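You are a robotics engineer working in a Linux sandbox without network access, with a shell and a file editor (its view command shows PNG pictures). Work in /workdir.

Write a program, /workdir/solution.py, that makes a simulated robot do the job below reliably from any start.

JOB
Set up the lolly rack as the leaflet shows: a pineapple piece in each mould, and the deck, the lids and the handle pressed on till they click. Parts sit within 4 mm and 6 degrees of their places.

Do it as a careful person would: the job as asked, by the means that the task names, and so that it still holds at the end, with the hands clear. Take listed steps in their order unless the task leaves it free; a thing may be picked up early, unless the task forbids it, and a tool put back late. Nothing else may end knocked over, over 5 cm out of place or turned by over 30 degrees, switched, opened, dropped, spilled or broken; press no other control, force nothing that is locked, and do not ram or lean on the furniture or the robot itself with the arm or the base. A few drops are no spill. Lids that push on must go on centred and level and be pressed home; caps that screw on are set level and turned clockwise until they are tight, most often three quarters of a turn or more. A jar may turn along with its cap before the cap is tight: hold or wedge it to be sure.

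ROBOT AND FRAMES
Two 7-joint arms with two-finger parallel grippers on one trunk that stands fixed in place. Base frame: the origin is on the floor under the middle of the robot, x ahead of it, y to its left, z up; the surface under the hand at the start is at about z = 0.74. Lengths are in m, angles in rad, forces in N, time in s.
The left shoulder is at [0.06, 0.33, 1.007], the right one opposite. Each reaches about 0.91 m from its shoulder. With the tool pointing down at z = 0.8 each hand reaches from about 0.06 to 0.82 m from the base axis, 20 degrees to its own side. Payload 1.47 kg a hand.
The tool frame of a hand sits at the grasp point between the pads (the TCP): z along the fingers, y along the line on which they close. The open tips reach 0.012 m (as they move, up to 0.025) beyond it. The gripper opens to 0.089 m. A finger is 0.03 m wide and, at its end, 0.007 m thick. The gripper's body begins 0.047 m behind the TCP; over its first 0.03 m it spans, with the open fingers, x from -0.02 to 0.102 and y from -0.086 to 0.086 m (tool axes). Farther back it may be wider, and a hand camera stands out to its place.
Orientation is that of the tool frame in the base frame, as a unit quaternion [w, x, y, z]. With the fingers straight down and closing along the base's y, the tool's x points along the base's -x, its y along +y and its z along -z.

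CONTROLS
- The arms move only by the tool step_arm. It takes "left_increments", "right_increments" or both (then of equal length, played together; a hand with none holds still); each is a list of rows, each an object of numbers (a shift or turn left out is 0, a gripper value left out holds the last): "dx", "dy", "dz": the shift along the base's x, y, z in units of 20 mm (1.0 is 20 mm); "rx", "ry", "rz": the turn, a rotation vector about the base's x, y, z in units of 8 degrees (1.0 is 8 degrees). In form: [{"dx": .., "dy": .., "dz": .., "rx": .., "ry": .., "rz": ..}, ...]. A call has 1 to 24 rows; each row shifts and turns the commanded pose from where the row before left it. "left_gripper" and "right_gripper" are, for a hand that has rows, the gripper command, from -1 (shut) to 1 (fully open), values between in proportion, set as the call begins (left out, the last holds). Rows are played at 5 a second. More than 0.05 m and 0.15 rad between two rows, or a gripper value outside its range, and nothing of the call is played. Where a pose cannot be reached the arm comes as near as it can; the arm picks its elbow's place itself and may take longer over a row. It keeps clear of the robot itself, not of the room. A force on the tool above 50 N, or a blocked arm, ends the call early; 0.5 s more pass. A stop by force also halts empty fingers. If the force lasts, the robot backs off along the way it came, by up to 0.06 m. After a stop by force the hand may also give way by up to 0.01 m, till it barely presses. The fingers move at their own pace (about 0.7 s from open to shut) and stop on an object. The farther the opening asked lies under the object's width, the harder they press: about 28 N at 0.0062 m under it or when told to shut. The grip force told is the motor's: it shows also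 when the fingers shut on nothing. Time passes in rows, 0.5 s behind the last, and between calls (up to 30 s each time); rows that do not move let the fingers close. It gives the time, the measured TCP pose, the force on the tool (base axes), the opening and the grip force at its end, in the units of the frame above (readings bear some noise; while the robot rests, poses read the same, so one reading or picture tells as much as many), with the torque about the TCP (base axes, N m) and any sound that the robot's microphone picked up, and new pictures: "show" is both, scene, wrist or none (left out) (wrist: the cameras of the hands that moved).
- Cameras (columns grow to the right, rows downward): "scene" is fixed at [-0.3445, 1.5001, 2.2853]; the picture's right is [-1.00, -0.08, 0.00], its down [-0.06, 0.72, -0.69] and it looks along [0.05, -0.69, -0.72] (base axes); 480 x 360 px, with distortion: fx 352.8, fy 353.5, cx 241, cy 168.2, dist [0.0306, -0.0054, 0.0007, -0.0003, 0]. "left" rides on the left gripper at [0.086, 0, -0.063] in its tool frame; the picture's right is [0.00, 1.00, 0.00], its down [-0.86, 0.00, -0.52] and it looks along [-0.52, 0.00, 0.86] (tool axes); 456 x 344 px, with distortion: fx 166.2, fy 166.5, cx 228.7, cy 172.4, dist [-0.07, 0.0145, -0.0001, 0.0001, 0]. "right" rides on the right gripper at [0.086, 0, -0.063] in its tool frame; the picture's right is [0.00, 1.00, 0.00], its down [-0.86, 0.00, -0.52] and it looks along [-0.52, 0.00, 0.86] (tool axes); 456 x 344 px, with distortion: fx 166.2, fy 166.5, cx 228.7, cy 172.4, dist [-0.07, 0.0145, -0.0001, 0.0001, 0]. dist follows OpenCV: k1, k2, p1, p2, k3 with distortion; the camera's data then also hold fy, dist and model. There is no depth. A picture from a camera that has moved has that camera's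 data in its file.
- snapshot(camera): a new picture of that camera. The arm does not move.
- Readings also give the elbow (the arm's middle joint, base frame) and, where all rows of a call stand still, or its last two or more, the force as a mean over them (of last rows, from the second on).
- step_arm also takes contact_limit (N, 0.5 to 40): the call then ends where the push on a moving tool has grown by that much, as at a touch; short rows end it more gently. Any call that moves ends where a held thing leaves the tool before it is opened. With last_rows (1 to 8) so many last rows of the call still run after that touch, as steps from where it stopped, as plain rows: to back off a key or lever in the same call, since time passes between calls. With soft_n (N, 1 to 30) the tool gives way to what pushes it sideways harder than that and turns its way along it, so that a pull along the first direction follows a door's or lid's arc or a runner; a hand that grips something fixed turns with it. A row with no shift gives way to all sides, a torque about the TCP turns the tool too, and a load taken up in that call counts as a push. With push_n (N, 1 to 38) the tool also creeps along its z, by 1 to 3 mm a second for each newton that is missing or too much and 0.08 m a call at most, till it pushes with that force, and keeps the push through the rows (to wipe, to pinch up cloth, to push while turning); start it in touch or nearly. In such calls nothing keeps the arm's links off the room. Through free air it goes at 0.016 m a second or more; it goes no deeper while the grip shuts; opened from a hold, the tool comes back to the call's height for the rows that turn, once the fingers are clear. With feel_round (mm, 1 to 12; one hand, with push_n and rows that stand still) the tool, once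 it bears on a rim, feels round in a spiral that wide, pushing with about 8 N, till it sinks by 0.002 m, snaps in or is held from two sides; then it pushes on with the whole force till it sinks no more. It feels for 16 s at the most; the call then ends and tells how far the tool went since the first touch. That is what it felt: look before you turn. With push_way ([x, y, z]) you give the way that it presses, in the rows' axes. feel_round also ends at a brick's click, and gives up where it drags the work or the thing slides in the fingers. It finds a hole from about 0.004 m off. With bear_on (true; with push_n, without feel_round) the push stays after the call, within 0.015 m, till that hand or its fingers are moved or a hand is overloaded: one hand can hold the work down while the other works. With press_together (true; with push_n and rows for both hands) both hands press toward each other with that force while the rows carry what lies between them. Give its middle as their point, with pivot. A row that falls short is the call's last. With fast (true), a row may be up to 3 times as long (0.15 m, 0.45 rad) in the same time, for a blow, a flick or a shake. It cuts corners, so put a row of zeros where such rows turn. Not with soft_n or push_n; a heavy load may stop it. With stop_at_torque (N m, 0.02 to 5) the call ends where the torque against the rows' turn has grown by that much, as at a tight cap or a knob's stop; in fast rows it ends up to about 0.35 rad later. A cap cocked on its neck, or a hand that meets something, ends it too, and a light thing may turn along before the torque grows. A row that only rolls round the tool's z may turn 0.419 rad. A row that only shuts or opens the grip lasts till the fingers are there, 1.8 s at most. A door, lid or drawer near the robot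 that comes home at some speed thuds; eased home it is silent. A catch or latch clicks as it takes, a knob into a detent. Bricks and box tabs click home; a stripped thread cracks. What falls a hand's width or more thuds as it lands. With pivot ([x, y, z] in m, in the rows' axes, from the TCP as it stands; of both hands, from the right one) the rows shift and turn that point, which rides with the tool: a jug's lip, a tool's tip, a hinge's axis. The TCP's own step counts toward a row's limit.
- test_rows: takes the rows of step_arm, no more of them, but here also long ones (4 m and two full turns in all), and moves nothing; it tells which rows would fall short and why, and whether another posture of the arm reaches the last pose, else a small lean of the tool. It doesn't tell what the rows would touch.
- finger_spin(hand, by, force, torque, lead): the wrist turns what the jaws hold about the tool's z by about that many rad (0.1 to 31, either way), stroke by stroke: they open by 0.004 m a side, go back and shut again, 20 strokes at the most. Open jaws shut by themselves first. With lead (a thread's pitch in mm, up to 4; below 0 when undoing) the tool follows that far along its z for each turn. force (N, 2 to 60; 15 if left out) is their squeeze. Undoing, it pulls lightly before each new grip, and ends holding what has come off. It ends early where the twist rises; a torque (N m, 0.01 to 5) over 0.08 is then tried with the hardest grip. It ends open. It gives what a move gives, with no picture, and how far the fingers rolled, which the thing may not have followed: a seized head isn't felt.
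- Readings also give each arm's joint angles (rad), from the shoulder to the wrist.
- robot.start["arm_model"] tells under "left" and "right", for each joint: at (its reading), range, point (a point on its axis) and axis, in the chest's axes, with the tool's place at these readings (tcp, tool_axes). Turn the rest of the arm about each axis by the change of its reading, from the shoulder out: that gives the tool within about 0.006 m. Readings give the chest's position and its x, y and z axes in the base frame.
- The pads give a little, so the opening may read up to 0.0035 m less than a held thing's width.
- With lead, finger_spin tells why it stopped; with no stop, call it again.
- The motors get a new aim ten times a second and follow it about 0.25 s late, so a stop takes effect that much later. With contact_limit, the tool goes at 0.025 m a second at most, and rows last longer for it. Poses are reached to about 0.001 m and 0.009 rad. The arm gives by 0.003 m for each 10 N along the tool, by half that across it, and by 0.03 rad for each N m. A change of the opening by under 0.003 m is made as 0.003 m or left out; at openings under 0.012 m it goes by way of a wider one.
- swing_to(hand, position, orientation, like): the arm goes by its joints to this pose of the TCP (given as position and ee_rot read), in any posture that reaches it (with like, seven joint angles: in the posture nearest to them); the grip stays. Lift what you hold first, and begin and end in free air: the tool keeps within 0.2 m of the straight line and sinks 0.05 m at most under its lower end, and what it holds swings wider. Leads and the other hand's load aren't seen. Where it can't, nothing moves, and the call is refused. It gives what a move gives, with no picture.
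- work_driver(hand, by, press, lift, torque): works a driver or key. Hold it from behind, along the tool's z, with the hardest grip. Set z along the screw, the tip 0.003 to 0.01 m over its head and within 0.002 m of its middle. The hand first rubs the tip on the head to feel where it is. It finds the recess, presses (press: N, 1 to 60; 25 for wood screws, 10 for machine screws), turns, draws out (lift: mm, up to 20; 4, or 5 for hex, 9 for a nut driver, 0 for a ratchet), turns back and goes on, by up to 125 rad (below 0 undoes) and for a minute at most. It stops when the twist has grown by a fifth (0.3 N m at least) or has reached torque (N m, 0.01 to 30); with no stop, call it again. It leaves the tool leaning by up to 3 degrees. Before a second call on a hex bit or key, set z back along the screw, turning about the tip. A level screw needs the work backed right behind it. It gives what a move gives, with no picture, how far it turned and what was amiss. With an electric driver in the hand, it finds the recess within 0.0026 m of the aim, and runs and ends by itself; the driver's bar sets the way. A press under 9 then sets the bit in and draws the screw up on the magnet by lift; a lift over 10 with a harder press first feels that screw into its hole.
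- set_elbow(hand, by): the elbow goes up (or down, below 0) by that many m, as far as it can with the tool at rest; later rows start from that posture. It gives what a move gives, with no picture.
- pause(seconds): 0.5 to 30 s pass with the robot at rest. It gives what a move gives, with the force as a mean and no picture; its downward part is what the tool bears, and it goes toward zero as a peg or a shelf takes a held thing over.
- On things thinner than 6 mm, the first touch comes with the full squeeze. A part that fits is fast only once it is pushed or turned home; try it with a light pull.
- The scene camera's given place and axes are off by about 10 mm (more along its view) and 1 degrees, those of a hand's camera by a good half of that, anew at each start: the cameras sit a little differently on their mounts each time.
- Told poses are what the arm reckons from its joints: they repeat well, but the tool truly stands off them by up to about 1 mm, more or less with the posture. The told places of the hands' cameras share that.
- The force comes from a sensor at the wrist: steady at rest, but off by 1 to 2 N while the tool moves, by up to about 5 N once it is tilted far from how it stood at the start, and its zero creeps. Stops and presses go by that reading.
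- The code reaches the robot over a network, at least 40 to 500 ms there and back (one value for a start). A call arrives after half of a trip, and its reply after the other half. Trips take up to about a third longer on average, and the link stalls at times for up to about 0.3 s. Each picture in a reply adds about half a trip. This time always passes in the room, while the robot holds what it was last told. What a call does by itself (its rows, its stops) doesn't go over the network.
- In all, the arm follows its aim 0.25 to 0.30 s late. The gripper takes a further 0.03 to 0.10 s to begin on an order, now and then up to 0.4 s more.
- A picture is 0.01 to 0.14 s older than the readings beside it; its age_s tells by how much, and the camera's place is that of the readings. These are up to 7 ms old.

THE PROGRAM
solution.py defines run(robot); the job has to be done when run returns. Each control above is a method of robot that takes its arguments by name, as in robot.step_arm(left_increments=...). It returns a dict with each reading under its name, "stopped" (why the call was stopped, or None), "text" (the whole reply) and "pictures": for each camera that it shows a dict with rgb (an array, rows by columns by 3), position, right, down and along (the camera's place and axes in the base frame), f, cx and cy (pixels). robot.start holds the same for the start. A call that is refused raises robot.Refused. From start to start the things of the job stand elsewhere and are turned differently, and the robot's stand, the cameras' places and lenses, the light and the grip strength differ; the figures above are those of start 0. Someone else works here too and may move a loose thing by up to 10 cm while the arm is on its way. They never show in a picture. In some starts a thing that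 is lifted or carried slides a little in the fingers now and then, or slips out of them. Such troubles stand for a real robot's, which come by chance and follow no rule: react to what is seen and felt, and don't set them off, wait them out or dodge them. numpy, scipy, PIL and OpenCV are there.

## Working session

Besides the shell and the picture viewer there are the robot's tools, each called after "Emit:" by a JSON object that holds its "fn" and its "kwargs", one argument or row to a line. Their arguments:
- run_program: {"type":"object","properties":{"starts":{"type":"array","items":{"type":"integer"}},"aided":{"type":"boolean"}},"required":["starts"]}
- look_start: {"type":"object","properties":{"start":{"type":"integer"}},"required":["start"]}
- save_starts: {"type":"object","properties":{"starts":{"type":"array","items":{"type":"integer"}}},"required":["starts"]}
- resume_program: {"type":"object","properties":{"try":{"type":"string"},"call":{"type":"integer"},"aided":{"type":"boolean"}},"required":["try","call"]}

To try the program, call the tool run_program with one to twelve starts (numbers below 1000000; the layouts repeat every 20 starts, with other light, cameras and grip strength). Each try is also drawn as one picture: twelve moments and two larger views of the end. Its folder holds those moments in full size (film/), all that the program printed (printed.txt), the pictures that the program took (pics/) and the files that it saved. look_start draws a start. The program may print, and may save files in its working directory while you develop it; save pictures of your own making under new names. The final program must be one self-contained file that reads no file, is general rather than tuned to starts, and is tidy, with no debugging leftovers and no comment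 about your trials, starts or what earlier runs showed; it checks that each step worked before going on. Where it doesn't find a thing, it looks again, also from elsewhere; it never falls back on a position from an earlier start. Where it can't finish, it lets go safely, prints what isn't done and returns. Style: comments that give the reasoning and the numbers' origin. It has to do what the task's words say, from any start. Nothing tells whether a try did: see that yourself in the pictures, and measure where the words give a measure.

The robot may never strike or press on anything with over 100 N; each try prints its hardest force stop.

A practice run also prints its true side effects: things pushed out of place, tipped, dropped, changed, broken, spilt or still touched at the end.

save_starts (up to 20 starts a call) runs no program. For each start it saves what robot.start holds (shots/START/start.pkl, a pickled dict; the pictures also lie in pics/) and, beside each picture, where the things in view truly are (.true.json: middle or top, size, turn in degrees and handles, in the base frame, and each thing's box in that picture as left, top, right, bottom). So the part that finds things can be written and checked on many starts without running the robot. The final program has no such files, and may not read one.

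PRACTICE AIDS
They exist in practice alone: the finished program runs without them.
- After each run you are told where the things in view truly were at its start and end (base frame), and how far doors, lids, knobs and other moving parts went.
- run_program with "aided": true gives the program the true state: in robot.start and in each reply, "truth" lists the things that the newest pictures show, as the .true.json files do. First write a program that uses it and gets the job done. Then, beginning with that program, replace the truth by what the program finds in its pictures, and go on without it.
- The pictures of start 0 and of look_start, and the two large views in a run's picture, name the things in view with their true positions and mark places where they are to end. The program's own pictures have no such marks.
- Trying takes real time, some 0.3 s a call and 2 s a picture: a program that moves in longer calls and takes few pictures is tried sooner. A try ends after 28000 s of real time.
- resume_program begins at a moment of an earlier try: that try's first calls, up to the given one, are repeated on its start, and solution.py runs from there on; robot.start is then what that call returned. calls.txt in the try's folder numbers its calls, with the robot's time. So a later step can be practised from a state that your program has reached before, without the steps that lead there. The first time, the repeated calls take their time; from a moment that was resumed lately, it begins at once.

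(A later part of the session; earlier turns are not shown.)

```bash
cd /workdir && cat src/f_grasp.py
```

```text
# ------------------------------------------------------------------------------------------------
# Choosing grasps
# ------------------------------------------------------------------------------------------------

class Grips:
    """Tool poses, in a part's frame, that pinch the part where it is `width` wide. A loose part
    turns square to the closing pads, which gives the poses `held`. With a FINAL grip the part can be
    put in its place, with a FIRM one passed to the other hand, with a WEAK one only laid down again."""

    def __init__(self, part, kind, width, opening, poses, held, costs):
        self.part, self.kind, self.width, self.opening = part, kind, width, opening
        self.poses, self.held, self.costs = np.array(poses), np.array(held), np.array(costs)


FINAL, FIRM, WEAK = 'final', 'firm', 'weak'


def add_grips(part, kind, points, closing, way, angles, width, depth, spare, cost=0.0, skews=(0,)):
    """Grips on two faces (sizes in mm): the fingertips go `depth` past each of the points, coming
    along `way` turned about the closing axis by each of the angles. Those for a part that lies
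    badly are also tried off centre, from its other side, and askew."""
    width, opening, poses, held, costs = width * MM, (width + 2 * spare) * MM, [], [], []
    for (rank, point), angle, off, skew, y in product(enumerate(np.atleast_2d(points)), angles,
                                                      (0,) if kind == FINAL else (0, -7, 7), skews, (closing, -closing)):
        z = turn(closing * angle * DEG) @ way
        x = np.cross(y, z)
        pinch, back = frame((point + off * x) * MM, np.c_[x, y, z]), tip_reach(width) - depth * MM
        for twin in [np.eye(4)] if kind == FINAL else [np.eye(4), HALF_TURN]:
            held.append(backed(twin @ pinch, back))
            poses.append(backed(twin @ pinch @ frame(axes=turn(X * skew * DEG)), back))
            costs.append(cost + 0.15 * rank ** 2 + (abs(off) + abs(skew)) / 20 + (angle / (58 if kind == FINAL else 100)) ** 2)
    free = np.min([clearance(backed(np.array(poses), by), gripper_boxes(opening), part.boxes) for by in (0, 0.02)] +
                  [clearance(held, gripper_boxes(width + 0.003), part.boxes)], 0) > 0.001
    part.grips.append(Grips(part, kind, width, opening, *(np.array(values)[free] for values in (poses, held, costs))))


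TILTS, STICK = range(-60, 61, 10), [(0, 0, -30), (0, 0, -42)]
add_grips(DECK, FINAL, (0, 0, 21), Y, -Z, (0,), 8, 15.5, 12)
add_grips(MOULD, FINAL, (0, 0, -1), Y, -Z, TILTS, 32, 12, 5)
add_grips(MOULD, FINAL, (0, 0, -1), X, -Z, TILTS, 54, 12, 6, cost=1.5)
# A mould that has fallen over can be stood up again only if the hand comes from its mouth's side.
for across, size in ((Y, 32), (X, 54)):
    add_grips(MOULD, WEAK, (0, 0, -3), across, -Z, (35, 45, 55, 65), size, 8, 6, cost=0.5)
    add_grips(MOULD, WEAK, (0, 0, -6), across, -Z, (90, 110, 130), size, 6, 6, cost=4)
add_grips(PIECE, FINAL, (0, 0, 16), X, -Z, (0,), 24, 11, 7)
add_grips(PIECE, FINAL, (0, 0, 12), X, -Z, (-30, -15, 15, 30), 24, 4, 7, cost=0.5)
add_grips(PIECE, FINAL, (0, 0, 16), Y, -Z, (0,), 16, 11, 4, cost=1.5)
add_grips(PIECE, FINAL, (0, 0, 12), Y, -Z, (-30, -15, 15, 30), 16, 4, 4, cost=2)
add_grips(LID, FINAL, [(0, 0, 15), (0, 0, 22), (0, 0, 28)], Y, -Z, TILTS, 10, 8, 7)
add_grips(LID, FIRM, (0, 0, 1.5), X, Y, range(-80, 81, 10), 58, 9, 6)
add_grips(LID, WEAK, STICK, X, Y, range(-60, 91, 15), 12, 5, 6, cost=1)
add_grips(LID, FIRM, STICK, Y, X, range(-90, 61, 15), 2.5, 8, 7, cost=1)
add_grips(LID, FIRM, (-8, 0, 1.5), Y, X, range(-45, 46, 15), 36, 6, 6, cost=1)
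add_grips(LID, FIRM, [(0, -12, -1.5), (14, -12, -1.5), (-14, -12, -1.5)], Z, Y, (0, -15, 15), 9, 5.5, 5, cost=1.2, skews=(0, -16, 16))
add_grips(LID, FIRM, (-20, 0, -1.5), Z, X, range(-45, 46, 15), 9, 3, 5, cost=1.2)
add_grips(HANDLE, FINAL, (0, 0, 95), Y, -Z, TILTS, 15, 9, 10)
add_grips(HANDLE, FIRM, [(68, 0, 95), (-68, 0, 95)], Z, Y, (0,), 7.2, 3, 10, skews=(0, -16, 16))
# The rack is slid by an end wall of the bare base, or by a socket of the deck once that is on.
add_grips(BASE, WEAK, [(112, -20, 54), (112, 20, 54)], X, -Z, (-30, -15, 0, 15, 30), 11.4, 14, 8)
add_grips(BASE, WEAK, (112, 0, 71), Y, -Z, (-15, 0, 15), 21, 7, 4)
# How far each part is lifted straight out of its place, and lowered straight into the rack.
DECK.rise, MOULD.rise, PIECE.rise, LID.rise, HANDLE.rise = 0.04, 0.1, 0.03, 0.065, 0.045
CLEAR = 0.08 * Z        # after a slanting way out, this brings a part above whatever it lay under


def coming_room(poses, opening, obstacles):
    """The room, up to 8 mm, that the open gripper has on its way in. It has to come from above."""
    room = np.where(poses[:, 2, 2] < -0.3, 0.008, -1)
    for by in (0, 0.012, 0.028, HOVER):
        some = room > -0.01
        room[some] = np.minimum(room[some], clearance(backed(poses[some], by), gripper_boxes(opening), obstacles + [TABLE_BOX], 0.008))
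    return room


def efforts(hand, poses, grips, obstacles, outs):
    """What it costs a hand to pinch or let go at these poses and to carry the part along each of
    the `outs` and on upwards; infinite where it cannot. Less than 8 mm of room cost more and more."""
    coming, costs = coming_room(poses, grips.opening, obstacles), np.full((len(outs), len(poses)), np.inf)
    for cost, out in zip(costs, outs):
        room = coming.copy()
        for shift in (0 * out, 0.25 * out, 0.6 * out, out, out + CLEAR / 2, out + CLEAR):
            free = room > 0.001
            room[free] = np.minimum(room[free], clearance(frame(shift) @ poses[free], gripper_boxes(grips.width), obstacles, 0.008))
        free = room > 0.001
        if free.any():
            ends = np.vstack([poses[free], backed(poses[free], HOVER), frame(out + CLEAR * out[:2].any()) @ poses[free]])
            strain = hand.arm.solve(ends)[1].reshape(3, -1).max(0)
            cost[free] = np.where(strain < 0.97, 1.5 * strain ** 2 + 2 * (1 - room[free] / 0.008) ** 2, np.inf)
    return costs


def ways_out(thing, obstacles):
    """Straight up if nothing lies over the thing, or if it stands in a hole (and so within another
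    thing's box); else the slanting ways that bring it out from under what is over it."""
    def free(out):
        shifts = np.vstack([np.linspace(0 * out, out, 9), np.linspace(out, out + CLEAR, 9)])
        room = clearance([shifted(thing.pose, shift) for shift in shifts], thing.part.boxes, obstacles)
        return room.min() > min(room[0], 0.004) - 0.002

    up = Z * thing.part.rise
    if free(up) or tilt_of(thing.pose) < 10 * DEG and clearance(thing.pose, thing.part.boxes, obstacles) < -0.005:
        return [up]
    slants = (turn(Z * yaw * DEG) @ turn(X * lean * DEG) @ Z * length
              for lean, length in ((35, 0.065), (60, 0.06), (75, 0.07)) for yaw in range(0, 360, 30))
    return [out for out in slants if free(out)]


def pinches(points, tips, axes):
    """What pads with their tips at these places would pinch of a cloud of points: the two touches in
    the tool's axes, and by how much they fail to hold. Rubber holds where the line between the
    touches is within 20 degrees of the pads' own, and the touches are not on a slope at a pad's rim."""
    local, rows = (points - tips[:, None]) @ axes, np.arange(len(tips))
    inside = np.minimum(0.016 - np.abs(local[..., 0]), 0.015 - np.abs(local[..., 2] + 0.015))      # a pad is 32 x 30 mm
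    a, b, low, high = (local[rows, np.where(inside > margin, side * local[..., 1], -1).argmax(1)]
                       for margin in (0.005, -0.002) for side in (-1, 1))
    faults = np.maximum(np.hypot(*(b - a).T[::2]) - 0.35 * (b - a)[:, 1] - 0.002, 0)
    faults += np.maximum((high - low - b + a)[:, 1] - 0.004, 0) + (inside.max(1) <= 0.005) + ((b - a)[:, 1] < 0.002)
    return low, high, faults


def makeshift_grips(hand, thing, obstacles):
    """For a thing that lies where none of its grips can get at it: random pinches are bred till they
    hold, if possible near the thing's middle, with the hand free and in reach."""
    chance, points = np.random.default_rng(len(obstacles)), apply(thing.pose, thing.part.points)

    def judge(tips, axes):
        low, high, faults = pinches(points, tips, axes)
        widths = np.clip((high - low)[:, 1], 0, OPEN)
        poses = np.tile(np.eye(4), (len(tips), 1, 1))
        poses[:, :3, :3] = axes
        poses[:, :3, 3] = tips + axes[..., 1] * (low + high)[:, 1:2] / 2 - axes[..., 2] * tip_reach(widths)[:, None]
        openings, room = 0.004 * np.ceil(widths / 0.004 + 1.5), np.full(len(tips), -1.0)
        for opening in np.unique(openings[(faults < 0.03) & (openings < OPEN)]):
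            some = (faults < 0.03) & (openings == opening)
            own = np.min([clearance(backed(poses[some], by), gripper_boxes(opening), thing.boxes) for by in (0, 0.012, 0.028)], 0)
            room[some] = np.minimum(coming_room(poses[some], opening, obstacles), 0.005 + 3 * np.minimum(own, 0))
        strain = np.maximum(hand.arm.solve(poses)[1], hand.arm.solve(backed(poses, HOVER))[1])
        levers = np.linalg.norm(tips + (axes @ (low + high)[..., None])[..., 0] / 2 - points.mean(0), axis=1)
        return 3 * faults - room + 0.05 * np.maximum(strain - 0.8, 0) + 0.05 * levers, faults, levers, poses, widths, openings

    tips = chance.choice(points, 3000) + chance.normal(size=(3000, 3)) * 0.005
    axes = random_axes(chance, 3000)
    axes[axes[:, 2, 2] > 0] *= (1, -1, -1)
    tips, axes, _ = breed(lambda *pose: judge(*pose)[0], tips, axes, 0.003, 0.1, [(500, 12), (100, 28)])
    return [Grips(thing.part, WEAK, width, opening, [inv(thing.pose) @ pose], [inv(thing.pose) @ pose], [1.5 + 30 * lever])
            for cost, fault, lever, pose, width, opening in zip(*judge(tips, axes)) if cost < 0.002 and fault < 0.0005]


class Grasp:
    """One of a set of grips for one hand, with what it costs to use it."""

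    def __init__(self, hand, grips, k, cost, thing=None, out=None):
        self.hand, self.grips, self.thing, self.out = hand, grips, thing, out
        self.pose, self.held, self.cost = grips.poses[k], grips.held[k], grips.costs[k] + cost
        self.doubts = 0         # how often the part has turned out not to be held as thought


def cheapest(options):
    return sorted((option for option in options if np.isfinite(option.cost)), key=lambda option: option.cost)


def takings(hand, thing, obstacles, choice):
    """The grasps, out of a choice of grips, by which a hand can take a thing from where it is."""
    found, outs = [], ways_out(thing, obstacles)
    for grips in choice if outs else []:
        costs = efforts(hand, thing.pose @ grips.poses, grips, obstacles, outs)
        found += [Grasp(hand, grips, k, costs[j, k], thing, outs[j]) for k, j in enumerate(costs.argmin(0))]
    return cheapest(found)


def leavings(hand, part, grips, poses, goals, obstacles):
    """For each of these poses of the tool on a part, the cost of putting the part at each goal."""
    poses = (np.array(goals) @ poses[:, None]).reshape(-1, 4, 4)
    return efforts(hand, poses, grips, obstacles, [Z * part.rise]).reshape(-1, len(goals))


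def final_grasps(hand, part, goals, obstacles):
    """The grasps with which a hand can put a part at one of the goals."""
    return cheapest(Grasp(hand, grips, k, cost) for grips in part.grips if grips.kind == FINAL
                    for k, cost in enumerate(leavings(hand, part, grips, grips.poses, goals, obstacles).min(1)))


class Meeting:
    def __init__(self, grasp, pose, cost):
        self.grasp, self.pose, self.cost = grasp, pose, cost


MEETING_TURNS = [(turn(Z * yaw * DEG) @ turn(X * swing * DEG) @ turn(-Y * lean * DEG), (abs(yaw) + abs(swing) + lean) / 150)
                 for yaw in (0, -30, 30) for swing in (0, -20, 20) for lean in (0, 25)]


def meetings(part, giving, takings, over, obstacles):
    """Ways to pass a part on to one of the other hand's grasps. The hands meet in a V, each from its
    own side, low over a point well inside the table, so that what slips does not fall far."""
    taken, given = np.array([grasp.held for grasp in takings]).reshape(-1, 4, 4), giving.held
    room = np.full(len(taken), 0.015)
    for grips in {grasp.grips for grasp in takings}:
        some = np.array([grasp.grips is grips for grasp in takings])
        for by in (0, 0.02, HOVER):
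            coming = clearance(backed(taken[some], by), gripper_boxes(grips.opening), placed(given, gripper_boxes(giving.grips.width)))
            going = clearance(taken[some], gripper_boxes(grips.width), placed(backed(given, by), gripper_boxes(giving.grips.opening)))
            room[some] = np.min([room[some], coming, going], 0)
    first_costs = np.array([grasp.cost for grasp in takings]) + np.where(room > 0.004, 3 * (1 - room / 0.015) ** 2, np.inf)
    places, found = over + lattice((0, -0.07), (0, 0.1, 0.2), (0.19, 0.25)), []
    for rank, j in enumerate(np.argsort(first_costs)[:16]):
        if np.isinf(first_costs[j]) or found and rank >= 4:
            break
        down, across = unit(given[:3, 2] + taken[j, :3, 2] + 1e-3 * given[:3, 0]), given[:3, 2] - taken[j, :3, 2]
        upright = Rotation.align_vectors([Y * takings[j].hand.side, -Z], [unit(across), down])[0].as_matrix()
        poses = np.array([frame(place, axes @ upright) for axes, _ in MEETING_TURNS for place in places])
        costs = np.add.outer([cost for _, cost in MEETING_TURNS], 4 * np.linalg.norm(places - over, axis=1)).ravel()
        costs += np.where(clearance(poses, part.boxes, obstacles) > 0.025, first_costs[j], np.inf)
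        for grasp in (giving, takings[j]):
            strain = grasp.hand.arm.solve(backed(poses @ grasp.held, HOVER / 2))[1]
            free = clearance(poses @ grasp.held, gripper_boxes(grasp.grips.opening), obstacles) > 0.025
            costs += np.where(free & (strain < 0.8), 2 * strain ** 2, np.inf)
        found += [Meeting(takings[j], poses[k], costs[k]) for k in np.argsort(costs)[:3]]
    return cheapest(found)
```

```bash
cd /workdir && cat src/h_job.py
```

```text
# ------------------------------------------------------------------------------------------------
# The job
# ------------------------------------------------------------------------------------------------

def cells(height):
    return [frame((x * MM, y * MM, height)) for x, y in CELLS]


# The leaflet's steps, each a part and its seats in the base's frame. A piece is let go with its
# foot just inside a mould, as the fingers do not fit in.
STEPS = [(DECK, [frame(Z * DECK_SEAT)]), (MOULD, cells(RIM_SEAT)), (PIECE, cells(RIM_SEAT - 0.002)),
         (LID, cells(RIM_SEAT)), (HANDLE, [frame(Z * HANDLE_SEAT)])]
CLICKING = (DECK, LID, HANDLE)
# Pegs and legs find their holes from only about 1 mm off. These parts meet them this high over their seats.
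TIGHT = {DECK: PEG_TOP - DECK_SEAT, HANDLE: DECK_SEAT + 0.015 - HANDLE_SEAT}
# Where they are tried if they catch: shifted by 1.1 and 2.2 mm, and turned so that their ends move as far.
FEELS = [level(*at * MM, 0, yaw * DEG) for ring, yaws in
         (([np.zeros(2)], [0]), (circle(1.1, n=6), [0]), (circle(0.6, n=3), [-0.5, 0.5]), (circle(2.2, n=10), [0]))
         for yaw in yaws for at in ring]
# What it costs, beside the grasps, to pass a part to the other hand and to lay it down and start anew.
PASSING, LAYING = 2.5, 7


def least(plans):
    return min((cost for cost, _ in plans), default=np.inf)


class Job(Finder):
    def __init__(self, robot):
        super().__init__(robot)
        self.open_seats = {part: list(seats) for part, seats in STEPS}
        self.failed = []

    def goals(self, part):
        """Each open seat, both ways round."""
        return [self.base.pose @ seat @ twin for seat in self.open_seats[part] for twin in (np.eye(4), HALF_TURN)]

    def meetings(self, part, giving, obstacles):
        """Ways to pass a part to the other hand so that this one can put it in."""
        takers = [] if giving.grips.kind == WEAK else final_grasps(giving.hand.other, part, self.goals(part), obstacles)
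        return meetings(part, giving, takers, self.holder.pose[:3, 3], obstacles + [CLUTTER]) if takers else []

    def takings(self, hand, thing, obstacles, choice):
        """The ways to take a thing; what is like an attempt that failed comes later."""
        grasps = takings(hand, thing, obstacles, choice)
        for grasp, tried in product(grasps, self.failed):
            if tried.hand is hand and tried.grips.part is thing.part:
                way, angle = apart(grasp.pose, tried.pose)
                grasp.cost += 0.5 * (tried.grips is grasp.grips) + 2 * (way < 0.008 and angle < 12 * DEG)
        return cheapest(grasps)

    def plans(self, thing):
        """(Cost, grasp) for the ways to get a thing to a seat: at once, through the other hand, or
        after it has been laid down in the open."""
        part, obstacles, plans = thing.part, self.obstacles(thing), []
        grasps = cheapest(grasp for hand in self.hands for grasp in self.takings(hand, thing, obstacles, part.grips))
        for hand, grips in product(self.hands, part.grips):
            some = [grasp for grasp in grasps if grasp.hand is hand and grasp.grips is grips]
            if some and grips.kind == FINAL:
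                costs = leavings(hand, part, grips, np.array([grasp.held for grasp in some]), self.goals(part), obstacles)
                plans += [(grasp.cost + cost, grasp) for grasp, cost in zip(some, costs.min(1)) if np.isfinite(cost)]
        for hand in self.hands:
            for grasp in [grasp for grasp in grasps if grasp.hand is hand][:5]:
                if least(plans) > grasp.cost + PASSING + 1:
                    plans += [(grasp.cost + way.cost + PASSING, grasp) for way in self.meetings(part, grasp, obstacles)[:1]]
        return plans + [(grasp.cost + LAYING, grasp) for grasp in grasps[:1]]

    def last_resorts(self, thing):
        """Plans for a thing that is hard to get at: a makeshift grip, or moving the handle away."""
        obstacles, hand = self.obstacles(thing), min(self.hands, key=lambda hand: np.linalg.norm(hand.arm.shoulder - thing.pose[:3, 3]))
        plans = [(grasp.cost + LAYING, grasp) for grasp in self.takings(hand, thing, obstacles, makeshift_grips(hand, thing, obstacles))]
        for handle in self.loose(HANDLE) if thing.part is LID else ():
            freed = self.takings(hand, thing, self.obstacles(thing, handle), thing.part.grips)
            if freed and clearance(thing.pose, thing.part.boxes, handle.boxes, 0.1) < 0.1:
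                plans += [(freed[0].cost + grasp.cost + LAYING + 2, grasp)
                          for grasp in self.takings(hand, handle, self.obstacles(handle), HANDLE.grips)]
        return plans

    def choose(self, part):
        """Which loose part to take next, and how. Far moulds need a leaning hand, so they go first,
        while the rack has room for it; of the rest, what lies on top goes first."""
        def order(thing):
            return -np.linalg.norm(thing.pose[:3, 3] - self.left.arm.shoulder) if part is MOULD else -thing.pose[2, 3]

        plans = []
        for planner, good_enough in ((self.plans, PASSING + 3), (self.last_resorts, LAYING + 2.5)):
            for thing in sorted(self.loose(part), key=order):
                if least(plans) > good_enough:
                    plans += planner(thing)
        if not plans:
            self.things = [thing for thing in self.things if thing not in self.loose(part)]
            raise Trouble(f'no {part.name} is to be had')
        return min(plans, key=lambda plan: plan[0])[1]

    def take(self, grasp):
        hand, thing, part = grasp.hand, grasp.thing, grasp.thing.part
        self.failed.append(grasp)
        self.park(hand.other)
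        hand.open_to(grasp.grips.opening)
        at = thing.pose @ grasp.pose
        self.travel(hand, backed(at, HOVER), self.obstacles(), then=[at, shifted(at, grasp.out)])
        # If anything fails from here on, the thing has to be found again.
        self.things.remove(thing)
        part.last_seen = thing.pose[:3, 3]
        at = self.confirm(hand, thing) @ grasp.pose
        try:
            hand.straight(backed(at, 0.02), exact=part in TIGHT)
            hand.straight(at, 0.005, contact_limit=6)
            hand.pinch(grasp.grips)
        except Trouble:
            hand.let_go(grasp.grips)
            raise
        hand.grasp = grasp
        if hand.play(between(hand.aim, shifted(at, grasp.out), 0.005), contact_limit=20):
            hand.play(between(hand.aim, at, 0.005), contact_limit=20)
            hand.let_go(grasp.grips)
            raise Trouble(f'the {part.name} does not come free')
        if grasp.out[:2].any():
            hand.straight(shifted(at, grasp.out + CLEAR), 0.005, contact_limit=10)
        self.failed.pop()

    def lay_down(self, hand, depth):
        """Lower the held part till it touches, and let go."""
        grips = hand.grasp.grips
        hand.play(between(hand.aim, lifted(hand.aim, -depth), 0.004) + [lifted(hand.aim, -depth)] * 2, contact_limit=4)
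        hand.load.last_seen = hand.load_pose[:3, 3]
        hand.let_go(grips)

    def set_aside(self, hand):
        """Lay the held part down on the hand's free patch, to take it anew from there. It is laid as
        it lay, but a lid or the handle that stood is leant over as far as the hand allows, and a mould
        is stood up, or else laid with its mouth towards the robot."""
        grasp, part = hand.grasp, hand.load
        leans = (-60, -45, 45, 60) if part in (LID, HANDLE) else (0,)
        lies = [turn(X * lean * DEG) for lean in leans] if grasp.grips.kind == FINAL else [grasp.thing.pose[:3, :3]]
        lies += [np.eye(3)] * (part is MOULD and grasp.grips.kind != FINAL)
        offsets = lattice((0, -0.02, -0.05, 0.05), (0, -0.025, 0.025, -0.075, 0.075), [0])
        places, yaws, lies = zip(*product(hand.patch + offsets, range(0, 360, 30), lies))
        poses = np.array([frame(place, turn(Z * yaw * DEG) @ lie) @ frame(-part.middle) @ grasp.held
                          for place, yaw, lie in zip(places, yaws, lies)])
        load = placed(inv(grasp.held), part.boxes)
        # The part is aimed 8 mm too low, so that it surely touches; the fingers stay 8 mm up, over any tray.
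        poses[:, 2, 3] += TABLE - np.minimum(lowest(poses, load) + 0.008, lowest(poses, gripper_boxes(grasp.grips.opening)) - 0.008)
        room = clearance(poses, load, self.obstacles() + self.brinks, 0.08)
        costs = efforts(hand, poses, grasp.grips, self.obstacles(), [0.04 * Z])[0] + np.where(room > 0.02, 3 * (1 - room / 0.08) ** 2, np.inf)
        costs += 4 * np.linalg.norm(places - hand.patch, axis=1) + 20 * poses[:, 2, 3] + [0.3 * apart(T, hand.pose)[1] for T in poses]
        costs += (part is MOULD) * (poses @ inv(grasp.held))[:, :3, 2] @ (3, 0, -9)
        self.park(hand.other)
        for k in np.argsort(costs)[:8]:
            route = np.isfinite(costs[k]) and hand.route(lifted(poses[k], 0.045), self.obstacles(), then=[poses[k]])
            if route:
                hand.follow(route)
                return self.lay_down(hand, 0.045)
        self.park(hand)
        raise Trouble(f'the {hand.name} hand finds nowhere to lay the {part.name}')

    def hand_over(self, giver):
        taker, part, given = giver.other, giver.load, giver.grasp
        self.park(taker)
        for way in self.meetings(part, given, self.obstacles())[:6]:
            route = giver.route(way.pose @ given.held, self.obstacles())
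            if route:
                break
        else:
            return self.set_aside(giver)
        giver.follow(route)
        grasp = way.grasp
        taker.open_to(grasp.grips.opening)
        self.travel(taker, backed(way.pose @ grasp.held, HOVER), self.keep_off(), then=[way.pose @ grasp.held])
        given.held = inv(self.check_load(giver, [giver.view(), taker.view()])) @ giver.pose
        at = giver.load_pose @ grasp.held
        if clearance(at, gripper_boxes(grasp.grips.opening), placed(giver.pose, gripper_boxes(giver.gap))) < 0.002:
            raise Trouble(f'the {part.name} has slid in the {giver.name} hand')
        try:
            taker.straight(backed(at, 0.035))
            taker.straight(at, 0.005, contact_limit=6)
            taker.pinch(grasp.grips)
        except Trouble:
            taker.let_go(grasp.grips)
            raise
        taker.grasp = grasp
        giver.let_go(given.grips)
        grasp.held = inv(self.check_load(taker, [giver.view(), taker.view()])) @ taker.pose

    def line_up(self, hand):
        """See that the rack is still there and, after a miss, how the part sits in the fingers. The
        deck and the handle hide the rack from their own hand's camera, so the other one looks."""
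        grasp, tight = hand.grasp, hand.load in TIGHT
        if grasp.doubts or tight:
            hand.other.open_to(OPEN)
            views = self.inspect(hand.other, hand.load_pose[:3, 3] - 0.02 * Z, 1 + bool(grasp.doubts), near=0.24, steep=35,
                                 but=[hand] + [thing for thing in self.things if thing.seat is not None])
        else:
            views = [hand.view()]
        if grasp.doubts:
            slid = inv(hand.load_pose) @ self.check_load(hand, views)
            slid = np.r_[slid[:3, 3], turn_of(slid[:3, :3])]
            # For a tight fit the grasp as it was made is surer than the other arm's camera, up to a point.
            slid[tight & (np.abs(slid) < spread(1.5, 1.5, 1.5, 1, 1, 1))] = 0
            grasp.held = inv(small_move(slid)) @ grasp.held
        seen = self.check_rack(views, hand.other)
        if seen.count >= 25 and not tight:
            self.move_rack(seen.pose)

    def lower(self, hand, seat):
        """Lower the held part till it touches. Parts come to rest up to 4 mm over their seats, and
        heights are known to 1 mm; a touch that comes sooner is on an edge."""
        part = hand.load
        over, deep = TIGHT.get(part, 0.006) + 0.004, 0 if part is PIECE else 0.006
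        for feel in FEELS if part in TIGHT and hand.grasp.doubts else FEELS[:1]:
            at = self.base.pose @ seat @ feel @ hand.grasp.held
            hand.straight(lifted(at, max(hand.aim[2, 3] - at[2, 3], over)), 0.005)
            hand.straight(lifted(at, over), 0.005, exact=part in TIGHT, contact_limit=5)
            idle = hand.wrench
            touched = hand.play(between(hand.aim, lifted(at, -deep), 0.002) + [lifted(at, -deep)] * 2, contact_limit=5)
            if part in CLICKING and not touched:
                raise Trouble(f'the {part.name} met nothing')
            if hand.pose[2, 3] - at[2, 3] < (0.007 if part in (MOULD, HANDLE) else 0.005):
                return idle
            hand.play(between(hand.aim, lifted(at, over + 0.002), 0.004))
        raise Trouble(f'the {part.name} caught on an edge')

    def put(self, hand, k):
        """Bring the held part to one of the goals, press it home, let go, and see that it sits."""
        part, grasp, seats = hand.load, hand.grasp, self.open_seats[hand.load]
        seat = seats[k // 2] @ (HALF_TURN if k % 2 else np.eye(4))
        self.park(hand.other)
        at = self.base.pose @ seat @ grasp.held
        self.travel(hand, lifted(at, part.rise + 0.005), self.obstacles(), then=[at])
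        self.line_up(hand)
        try:
            idle = self.lower(hand, seat)
            if part in CLICKING and not hand.press(hand.load_pose[:3, 3], idle):
                raise Trouble(f'the {part.name} did not click')
        except Trouble:
            hand.play(between(hand.aim, lifted(hand.aim, at[2, 3] + part.rise - hand.aim[2, 3]), 0.005), contact_limit=20)
            raise
        hand.let_go(grasp.grips)
        part.last_seen = at[:3, 3]
        if not self.sits(hand, part, self.base.pose @ seat):
            raise Trouble(f'the {part.name} does not sit in its place')
        del seats[k // 2]
        part.last_seen = None
        if part is not PIECE:
            self.add(part, self.base.pose @ seat, seat)

    def sits(self, hand, part, goal):
        if part is PIECE:
            # It lies on the mould's bottom, where it hides the blue base when seen from straight above.
            bottom = apply(goal, lattice(np.arange(-10, 11, 2), (-4, -2, 0, 2, 4), [-68]) * MM)
            view = self.look(hand, bottom.mean(0), near=0.27, steep=90, within=4, but=self.things)
            return (sample(view.contrast('wood'), view.project(bottom)) > 8).mean() > 0.15
        seen = fit(self.screened([hand.view()], self.base), part, goal, spread(2, 2, 1, 1.5, 1.5, 3), (4, 3, 2))
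        way, angle = apart(seen.pose, goal)
        return seen.good(0.4, 8) and way < 0.004 and angle < 6 * DEG

    def draw_rack_back(self):
        """The rack's far row is in reach up to 0.65 m between its middle and the left shoulder. If
        someone has moved it farther, slide it a little way back towards where it stood."""
        hand, base, grips = self.left, self.base, BASE.grips[self.anchor() is not self.base]
        back = (self.usual[BASE] - base.pose[:3, 3]) * (1, 1, 0)
        if np.linalg.norm(back) < 0.02 or np.linalg.norm((base.pose[:3, 3] - hand.arm.shoulder)[:2]) < 0.65:
            return
        costs = efforts(hand, base.pose @ grips.poses, grips, self.obstacles(base, self.anchor()), [0 * Z])[0] + grips.costs
        if np.isfinite(costs.min()):
            at = base.pose @ grips.poses[costs.argmin()]
            self.park(hand.other)
            hand.open_to(grips.opening)
            self.travel(hand, backed(at, HOVER), self.obstacles(), then=[at])
            try:
                hand.straight(at, 0.005, contact_limit=6)
                hand.pinch(grips)
                hand.straight(shifted(at, unit(back) * min(np.linalg.norm(back), 0.045)), 0.003, contact_limit=12)
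            finally:
                hand.let_go(grips)
                self.move_rack(shifted(self.anchor().pose, (backed(hand.pose, -HOVER) - at)[:3, 3] * (1, 1, 0)))
                self.measure_rack(hand)
        self.usual[BASE] = base.pose[:3, 3]

    def count_in_fallen_piece(self):
        """A piece that was lost over the rack may have landed in an empty mould."""
        seats, lost = self.open_seats[PIECE], PIECE.last_seen
        for k in reversed(range(len(seats))):
            goal = self.base.pose @ seats[k]
            if np.linalg.norm((goal[:3, 3] - lost)[:2]) < 0.08 and self.sits(self.free_hand(lost), PIECE, goal):
                del seats[k]
                PIECE.last_seen = None
                return True
        return False

    def advance(self, part):
        """The next move towards having one more of these parts in its place."""
        hand = next((hand for hand in self.hands if hand.load), None)
        if hand is None:
            if HANDLE.last_seen is not None:        # it is large, so it has to be known wherever it is
                self.seek(HANDLE, 1)
            if part is PIECE and PIECE.last_seen is not None and self.count_in_fallen_piece():
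                return None
            self.draw_rack_back()
            self.seek(part, len(self.open_seats[part]))
            grasp = self.choose(part)
            # The two arms reckon up to 2 mm apart, so for a tight fit the same one has to measure.
            if part in TIGHT:
                self.measure_rack(grasp.hand if grasp.grips.kind == FINAL else grasp.hand.other)
            return self.take(grasp)
        if hand.load is not part or hand.grasp.doubts > 2 + (part in TIGHT):
            return self.set_aside(hand)
        costs = leavings(hand, part, hand.grasp.grips, hand.grasp.held[None], self.goals(part), self.obstacles())[0]
        costs += [0.15 * apart(goal, hand.load_pose)[1] for goal in self.goals(part)]
        if hand.grasp.grips.kind == FINAL and np.isfinite(costs.min()):
            return self.put(hand, costs.argmin())
        return self.hand_over(hand)

    def work(self):
        for attempt in range(3):
            try:
                self.survey(attempt)
                break
            except Trouble as trouble:
                print(f'looking again: {trouble}')
        else:
            raise Trouble('the set was not found on the table')
        self.assemble()

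    def assemble(self):
        for part, _ in STEPS:
            while self.open_seats[part]:
                self.seat_one(part)

    def seat_one(self, part):
        count, self.failed = len(self.open_seats[part]), []
        for _ in range(24):
            try:
                self.advance(part)
            except Trouble as trouble:
                print(f'starting over: {trouble}')
                for hand in self.hands:
                    if hand.load:
                        hand.grasp.doubts += 1
            if len(self.open_seats[part]) < count:
                return
        raise Trouble(f'the {part.name} could not be put in')

    def stand_down(self):
        """Empty both hands and take them clear."""
        for hand, move in product(self.hands, (self.set_aside, self.park)):
            try:
                if hand.load or move == self.park:
                    move(hand)
            except Trouble as trouble:
                print(trouble)


def run(robot):
    job = Job(robot)
    try:
        job.work()
    except Trouble as trouble:
        print(f'Given up: {trouble}.')
    job.stand_down()
    missing = [f'{len(seats)} x {part.name}' for part, seats in job.open_seats.items() if seats]
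    print(f'Not in place: {", ".join(missing)}.' if missing else 'The rack is set up.')
```

```bash
cd /workdir && cat src/g_find.py src/e_scene.py
```

```text
# ------------------------------------------------------------------------------------------------
# Finding the things
# ------------------------------------------------------------------------------------------------

SLIGHT = spread(3, 3, 3, 4, 4, 4)
SLID = spread(3, 3, 0.3, 0.2, 0.2, 2)
RING = [0.19 * np.array([np.cos(a), np.sin(a), 0]) for a in np.radians([180, 90, 270, 135, 225, 0, 45, 315])]
# Least share of a part's outline that has to show for it to count as found. Real parts give 0.7 and
# more, shadows and drawings under 0.35; rims are thin lines, which also turn up by chance, and
# the pieces are cut unevenly.
DECK.support, MOULD.support, PIECE.support, LID.support, HANDLE.support = 0.55, 0.75, 0.25, 0.55, 0.55


def needed(found, part):
    if not found:
        raise Trouble(f'the {part.name} is not to be seen')
    return found[0]


class Finder(Scene):
    def survey(self, attempt):
        """Find what stays in place, and calibrate both cameras: their told mounts are off by up to
        15 mm, but many views of a known shape agree only when the mount is right."""
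        self.things, views = [], {hand: [hand.view().hide()] for hand in self.hands}
        for hand, ys in ((self.left, (0.2, 0.5)), (self.right, (0.05, -0.25))):
            hand.mount_fix = np.eye(4)
            self.park(hand.other)
            for y in ys:
                views[hand].append(self.look(hand, np.array([0.55 + 0.05 * attempt, y, TABLE]), views[hand], near=0.38))
        views = views[self.left] + views[self.right]
        leaflet = self.add(LEAFLET, needed(search(views, LEAFLET, TABLE, cell=0.006, yaws=np.arange(-130, -49, 4), least=0.15), LEAFLET))
        views = self.screened(views)
        deck, self.base, self.holder = (
            self.add(part, needed(search(views, part, z, cell=0.005, yaws=np.arange(-180, end, 6), least=0.25), part))
            for part, z, end in ((DECK, TABLE + 0.004, 0), (BASE, TABLE, 0), (HOLDER, TABLE, 180)))
        self.base.seat = np.eye(4)
        views += self.calibrate(self.left, {deck: 4, self.base: 2}, RESTING)
        views += self.calibrate(self.right, {self.base: 5}, spread(1, 1, 1, 0.2, 0.2, 0.3))

        close = self.inspect(self.right, self.holder.pose[:3, 3] + 0.02 * Z, 5, near=0.27, but=[self.holder])
        rough = needed(search(close, HOLDER, TABLE, around(self.holder.pose, 0.08), yaws=np.arange(-180, 180, 3), least=0.2), HOLDER)
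        seen = fit(close, HOLDER, rough, RESTING, (10, 6, 4, 3, 2))
        self.holder.pose = needed(seen.good(0.35) and [seen.pose], HOLDER)
        views = self.screened(views + close, leaflet)
        leaflet.pose = needed(search(views, LEAFLET, TABLE, around(leaflet.pose, 0.06),
                                     yaws=yaw_of(leaflet.pose) / DEG + np.arange(-14, 15, 2), least=0.1), LEAFLET)
        self.spot_in_holder(close)
        # The moulds come on a tray behind the deck's, the fruit on a plate in front of the base.
        self.usual = {DECK: deck.pose[:3, 3], MOULD: deck.pose[:3, 3] + 0.19 * X, PIECE: self.base.pose[:3, 3] - 0.17 * X,
                      LID: self.holder.pose[:3, 3] - 0.04 * X, HANDLE: apply(self.holder.pose, 0.125 * Y)}
        for part, point in self.usual.items():
            part.last_seen = point
        self.usual[BASE] = self.base.pose[:3, 3]
        # The moulds stand in a block 18 mm high on the rear half of the deck's tray.
        self.fixtures = [box((-130, 130), (72, 190), (-4, 14), deck.pose)]
        self.mark_patches()

    def mark_patches(self):
        """Each hand's free patch of table, away from the edges, which lie 0.2 m in front of the deck's
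        middle and 0.33 m or more right of the holder's."""
        deck, holder = self.usual[DECK] * (1, 1, 0), self.holder.pose[:3, 3] * (1, 1, 0)
        self.left.patch, self.right.patch = deck + TABLE * Z, holder - 0.22 * Y + TABLE * Z
        self.brinks = [box((-1000, -200), (-2000, 2000), (0, 2000), frame(deck)), box((-2000, 2000), (-1000, -330), (0, 2000), frame(holder))]

    def calibrate(self, hand, counts, unsure):
        self.park(hand.other)
        aside = list(counts) + [self.holder]
        views = [view for thing, count in counts.items()
                 for view in self.inspect(hand, thing.pose[:3, 3] + 0.01 * Z, count, near=0.21, but=aside, turned=2)]
        for reaches in ((14, 10, 6, 4), (3, 2, 2)):
            fits = fit_together(self.screened(views, *aside), [(thing.part, thing.pose, unsure) for thing in counts], reaches, hand)
            for thing, seen in zip(counts, fits):
                thing.pose = seen.pose
        if not all(seen.good(0.5, 100) for seen in fits):
            raise Trouble(f'the {hand.name} camera could not be calibrated')
        return views

    def note(self, part, seen):
        """Take a fit for a loose part if it is good and not one that is known already."""
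        new = all(apart(thing.pose, seen.pose)[0] > 0.012 for thing in self.all(part))
        return new and seen.good(part.support) and self.add(part, seen.pose)

    def spot_in_holder(self, views):
        """The handle in its blocks, and the lids that stand in the bars' slots."""
        for part, places in ((HANDLE, [(0, 125, 4)]), (LID, product((-82, 0, 82), (-45, 45), [60]))):
            self.screened(views)
            for place in places:
                self.note(part, fit(views, part, self.holder.pose @ frame(np.array(place) * MM), SLIGHT, (4, 3, 2)))

    def spot_upright(self, part, views, point):
        z, cell, least = {DECK: (0.004, 0.004, 0.3), MOULD: (0.087, 0.002, 0.2), PIECE: (0.004, 0.0015, 0.4)}[part]
        for rough in search(views, part, TABLE + z, around(frame(point), 0.2), cell, least=least, most=16, spacing=0.02):
            seen = fit(views, part, rough, spread(5, 5, 4 if part is MOULD else 1.5, 0.3, 0.3, 12), (4, 3, 2, 2))
            if distance(apply(seen.pose, part.points), self.screens()).min() > 0:
                self.note(part, seen)

    def spot_tumbled(self, part, views, point, wanted):
        """Go up to each lump of the part's colour and find how the part lies there."""
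        tried = [(pose, half + 0.015) for thing in self.all(LEAFLET) for pose, half in thing.boxes]
        for _ in range(wanted + 3):
            known = [b for thing in self.things if thing.part.colour == part.colour for b in thing.boxes]
            lumps = clumps(self.screened(views), part.colour, around(frame(point), 0.3), known + tried)
            if not lumps or len(self.loose(part)) >= wanted:
                return
            close = self.inspect(self.free_hand(lumps[0]), lumps[0], 3, near=0.19)
            rough = locate(close + views, part, lumps[0], self.screens(*self.all(part)), known)
            if not self.note(part, fit(close, part, rough.pose, ANY, (3, 2, 2))):
                tried.append((frame(lumps[0]), np.full(3, 0.02)))

    def spot_toppled(self, views, point, wanted):
        """Go up to whatever looks like a fallen mould. From close by real ones match by 1.3 to 2."""
        for match, rough in locate_moulds(self.screened(views), point, 0.2, self.screens(), 10)[:wanted - len(self.loose(MOULD)) + 1]:
            middle = apply(rough, MOULD.middle / 2)
            if match > 0.95 and len(self.loose(MOULD)) < wanted and distance(middle[None], self.screens())[0] > 0:
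                close = self.inspect(self.free_hand(middle), middle, 3, near=0.19)
                for match, pose in locate_moulds(close + self.screened(views), rough[:3, 3], 0.04, self.screens(), 3)[:1]:
                    if match > 1.28:
                        self.add(MOULD, pose)

    def seek(self, part, wanted):
        """Look for loose parts of a kind if one has been lost or none is known: where it was last
        seen, where they come, and then all round these places till one turns up."""
        usual, lost, part.last_seen = self.usual[part], part.last_seen, None
        if lost is None and self.loose(part):
            return
        first, enough = lost is usual, min(len(self.loose(part)) + 1, wanted)
        centres = [usual] if lost is None else [lost] + [usual] * bool(np.linalg.norm((lost - usual)[:2]) > 0.08)
        points = centres[:1] + [centre + step for centre in centres for step in RING]
        points.insert(1 + len(RING) // 2, centres[-1])
        if lost is not None and not first and part in (MOULD, PIECE):       # it may have knocked its neighbours about
            self.things = [thing for thing in self.things
                           if thing not in self.loose(part) or np.linalg.norm((thing.pose[:3, 3] - lost)[:2]) > 0.12]
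        for k, point in enumerate(points):
            if len(self.loose(part)) >= (wanted if first and k < 3 else enough):
                return
            point = np.r_[np.clip(point[:2], (self.usual[DECK][0] - 0.15, -0.6), (0.9, 0.8)), TABLE + (0.06 if part is MOULD else 0.02)]
            try:
                views = self.inspect(self.free_hand(point), point, 4, near={LID: 0.26, MOULD: 0.235}.get(part, 0.21))
                if part in (LID, HANDLE):
                    self.spot_in_holder(views)
                else:
                    self.spot_upright(part, views, point)
                if part is not MOULD:
                    self.spot_tumbled(part, views, point, wanted)
                elif not first and len(self.loose(part)) < wanted:
                    self.spot_toppled(views, point, wanted)
            except Trouble as trouble:
                print(f'looking on elsewhere: {trouble}')

    def confirm(self, hand, thing):
        """The pose of a thing as the hand above it sees it. Of a fallen mould one view shows too little."""
        part = thing.part
        if part is MOULD and tilt_of(thing.pose) > 4 * DEG:
            return thing.pose
        seen = fit(self.screened([hand.view()]), part, thing.pose, SLIGHT if part is LID else spread(3, 3, 0.5, 0.3, 0.3, 4), (4, 3, 2))
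        if not seen.good(0.75 * part.support, 6):
            raise Trouble(f'the {part.name} is not where it was')
        return seen.pose

    def anchor(self):
        """The part of the rack that shows best where the rack stands."""
        return next((deck for deck in self.all(DECK) if deck.seat is not None), self.base)

    def move_rack(self, anchor_pose):
        rack = anchor_pose @ inv(self.anchor().seat)
        for thing in self.things:
            if thing.seat is not None:
                thing.pose = rack @ thing.seat

    def measure_rack(self, hand):
        """Find the rack with views from all round, in which the errors of single views cancel."""
        anchor, rack = self.anchor(), [thing for thing in self.things if thing.seat is not None]
        if not hand.other.load:
            self.park(hand.other)
        hand.open_to(OPEN)
        for near in (0.21, 0.3, 0.21):
            views = self.inspect(hand, anchor.pose[:3, 3] + 0.01 * Z, 4, near=near, steep=68, but=rack, turned=1)
            seen = fit(self.screened(views, anchor, self.base), anchor.part, anchor.pose, SLID, (5, 3, 2, 2))
            if seen.good(0.55, 80):
                return self.move_rack(seen.pose)
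            for rough in search(self.screened(views, *rack), anchor.part, anchor.pose[2, 3], around(anchor.pose, 0.14), least=0.15):
                self.move_rack(twin_nearest(rough, anchor.pose))
        raise Trouble('the rack is not to be found')

    def check_rack(self, views, helper):
        """Make sure that the rack stands where it did, if the views show enough of it. One side's
        view may be 3 mm off, and so may the other arm's reckoning: less than that is no news."""
        anchor, before = self.anchor(), self.anchor().pose
        seen = fit(self.screened(views, anchor, self.base), anchor.part, before, SLID, (4, 3, 2, 2))
        if seen.expected < 30 or seen.support > 0.35 and apart(seen.pose, before)[0] < 0.004:
            return seen
        self.measure_rack(helper)
        if (np.array(apart(anchor.pose, before)) > (0.003, 1.5 * DEG)).any():
            raise Trouble('the rack was not where it had been')
        self.move_rack(before)
        self.park(helper)
        return Fit(before, 0, 0)

    def check_load(self, hand, views):
        """Find the held part between the pads. It can slide along them and turn about the line on
        which they close, but hardly otherwise. The hand's own camera lies in that plane and cannot
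        tell, so there has to be a view by the other hand."""
        closing = np.abs(hand.grasp.held[:3, 1])
        unsure = spread(*(4 - 2.5 * closing), *(1.5 + 5 * closing))
        self.screened(views, hand)
        guesses = [hand.pose @ frame(axes=turn(Y * swing * DEG)) @ inv(hand.grasp.held) for swing in (0, -15, 15)]
        fits = [fit(views, hand.load, guesses[0], unsure, (4, 3, 2, 2))]
        fits += [fit(views, hand.load, guess, 2 * unsure, (12, 8, 5, 3, 2)) for guess in guesses]
        seen = max(fits, key=lambda seen: seen.support * seen.count)
        if not seen.good(0.45, 12):
            raise Trouble(f'the {hand.load.name} does not show in the {hand.name} hand')
        return seen.pose


# ------------------------------------------------------------------------------------------------
# Keeping track of the things on the table
# ------------------------------------------------------------------------------------------------

class Thing:
    """A part on the table. One that belongs to the rack also has its seat in the base's frame."""

    def __init__(self, part, pose, seat=None):
        self.part, self.pose, self.seat = part, pose, seat

    @property
    def boxes(self):
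        return placed(self.pose, self.part.boxes)


# Loose parts stand up to 105 mm tall, so above this slab the hand is safe before they are known.
CLUTTER = box((100, 1200), (-800, 1000), (0, 110), frame(Z * TABLE))
# The leaflet stands behind the work; till it is found, the hands keep out of all that room.
BACKDROP = box((680, 1200), (-800, 1000), (0, 290), frame(Z * TABLE))


def viewing_axes():
    leans = [np.zeros(3)] + [axis * angle * DEG for axis in (X, -X, Y, -Y) for angle in (18, 36, 54)]
    return np.array([turn(Z * yaw * DEG) @ DOWN @ turn(lean) for yaw in range(0, 360, 15) for lean in leans])


VIEWING_AXES = viewing_axes()
# Lines of sight in the tool's axes that pass clear of the fingers and of the picture's rim.
SIGHT_LINES = unit(np.array([(-0.325, 0, 1), (0, 0, 1), (-0.1, 0.35, 1), (-0.1, -0.35, 1)]))


class Scene:
    def __init__(self, robot):
        self.things, self.fixtures = [], []
        self.hands = self.left, self.right = Hand(robot, 'left'), Hand(robot, 'right')
        self.left.other, self.right.other = self.right, self.left

    def add(self, part, pose, seat=None):
        self.things.append(Thing(part, pose, seat))
        return self.things[-1]

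    def all(self, part):
        return [thing for thing in self.things if thing.part is part]

    def loose(self, part):
        return [thing for thing in self.all(part) if thing.seat is None]

    def obstacles(self, *but):
        return [b for thing in self.things if thing not in but for b in thing.boxes] + self.fixtures

    def keep_off(self):
        """Obstacles for moves that have no need to come near the table."""
        return self.obstacles() + [CLUTTER] + ([] if self.all(LEAFLET) else [BACKDROP])

    def screens(self, *but):
        """What blocks or blurs a camera's sight, but for some things or hands' loads."""
        held = [Thing(hand.load, hand.load_pose) for hand in self.hands if hand.load and hand not in but]
        return [b for thing in self.things + held if thing not in but for b in thing.boxes]

    def screened(self, views, *but):
        return [view.hide(self.screens(*but)) for view in views]

    def park(self, hand):
        """Take a hand out of the way; with a load it stays over the table, in case that slips."""
        place = hand.patch + 0.29 * Z if hand.load else (0.33, 0.5 * hand.side, 1.08)
        rest = frame(place, turn(Z * hand.side * 90 * DEG) @ DOWN)
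        if apart(hand.pose, rest)[0] > 0.02:
            hand.follow(self.way(hand, rest, self.keep_off()))
            hand.unwind()

    @staticmethod
    def way(hand, target, obstacles, then=()):
        poses = hand.route(target, obstacles, then)
        if poses is None:
            raise Trouble(f'the {hand.name} hand finds no free way')
        return poses

    def travel(self, hand, target, obstacles, then=()):
        """Go to a pose; where no way leads there from here, start afresh from the parking place."""
        poses = hand.route(target, obstacles, then)
        if poses is None:
            self.park(hand)
        hand.follow(poses or self.way(hand, target, obstacles, then))

    def free_hand(self, point):
        """The empty hand that is nearer to a point, with the other one out of its way."""
        hand = min(self.hands, key=lambda hand: np.linalg.norm(hand.arm.shoulder - point) + bool(hand.load))
        self.park(hand.other)
        if hand.gap < OPEN - 0.005:
            hand.open_to(OPEN)
        return hand

    def look(self, hand, point, earlier=(), near=0.2, but=(), steep=62, within=25, turned=0.0):
        """A view of a point from about `near` away and `steep` degrees above, from another side than
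        the earlier views. With `turned`, the hand should also be turned otherwise than it was then."""
        axes, lines, ranges = (a.ravel() for a in np.indices((len(VIEWING_AXES), len(SIGHT_LINES), 3)))
        axes, ranges = VIEWING_AXES[axes], near * np.array([1, 1.25, 1.6])[ranges]
        sight = (axes @ SIGHT_LINES[lines, :, None])[..., 0]
        eyes = point - sight * ranges[:, None]
        poses = np.tile(np.eye(4), (len(axes), 1, 1))
        poses[:, :3, :3], poses[:, :3, 3] = axes, eyes - axes @ CAMERA

        def turned_from(T):
            return np.arccos(np.clip(((axes * T[:3, :3]).sum((1, 2)) - 1) / 2, -1, 1))
        cost = 0.35 * turned_from(hand.pose) + 2 * (ranges / near - 1) + 0.15 * (lines > 0)
        cost += ((np.arcsin(np.minimum(-sight[:, 2], 1)) / DEG - steep) / within) ** 2 + 0.4 * (1 + axes[:, 2, 2])
        for view in earlier:
            angle = np.arccos(np.clip(sight @ unit(point - view.pose[:3, 3]), -1, 1))
            cost += 2.5 * ramp(-angle, -45 * DEG, 0) + turned * ramp(-turned_from(view.tool), -90 * DEG, 0)
        if hand.other.load:     # the other arm is at work, so the wrist keeps to its own side
            cost += 4 * ramp((point[1] - backed(poses, 0.2)[:, 1, 3]) * hand.side, -0.25, 0.05)
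        cost[poses[:, 2, 3] < TABLE + 0.14] = np.inf
        order = np.argsort(cost)[:1500]
        poses, eyes, cost = poses[order], eyes[order], cost[order]
        strain, other = hand.arm.solve(poses)[1], placed(hand.other.pose, gripper_boxes(hand.other.gap))
        cost += strain + 99 * (strain > 0.9) + 99 * (clearance(poses, hand.boxes(), self.keep_off() + other) < 0.025)
        sight = point + np.linspace(0.15, 1, 18)[:, None, None] * (eyes - point)
        cost += 3 * (distance(sight, self.screens(hand, *but) + other) < 0.003).any(0)
        for k in np.argsort(cost)[:12]:
            way = hand.route(poses[k], self.keep_off()) if cost[k] < 99 else None
            if way:
                hand.follow(way)
                return hand.view().hide(self.screens(*but))
        raise Trouble(f'the {hand.name} camera cannot be brought to look at {point.round(2)}')

    def inspect(self, hand, point, count, **options):
        views = []
        while len(views) < count:
            views.append(self.look(hand, point, views, **options))
        return views
```

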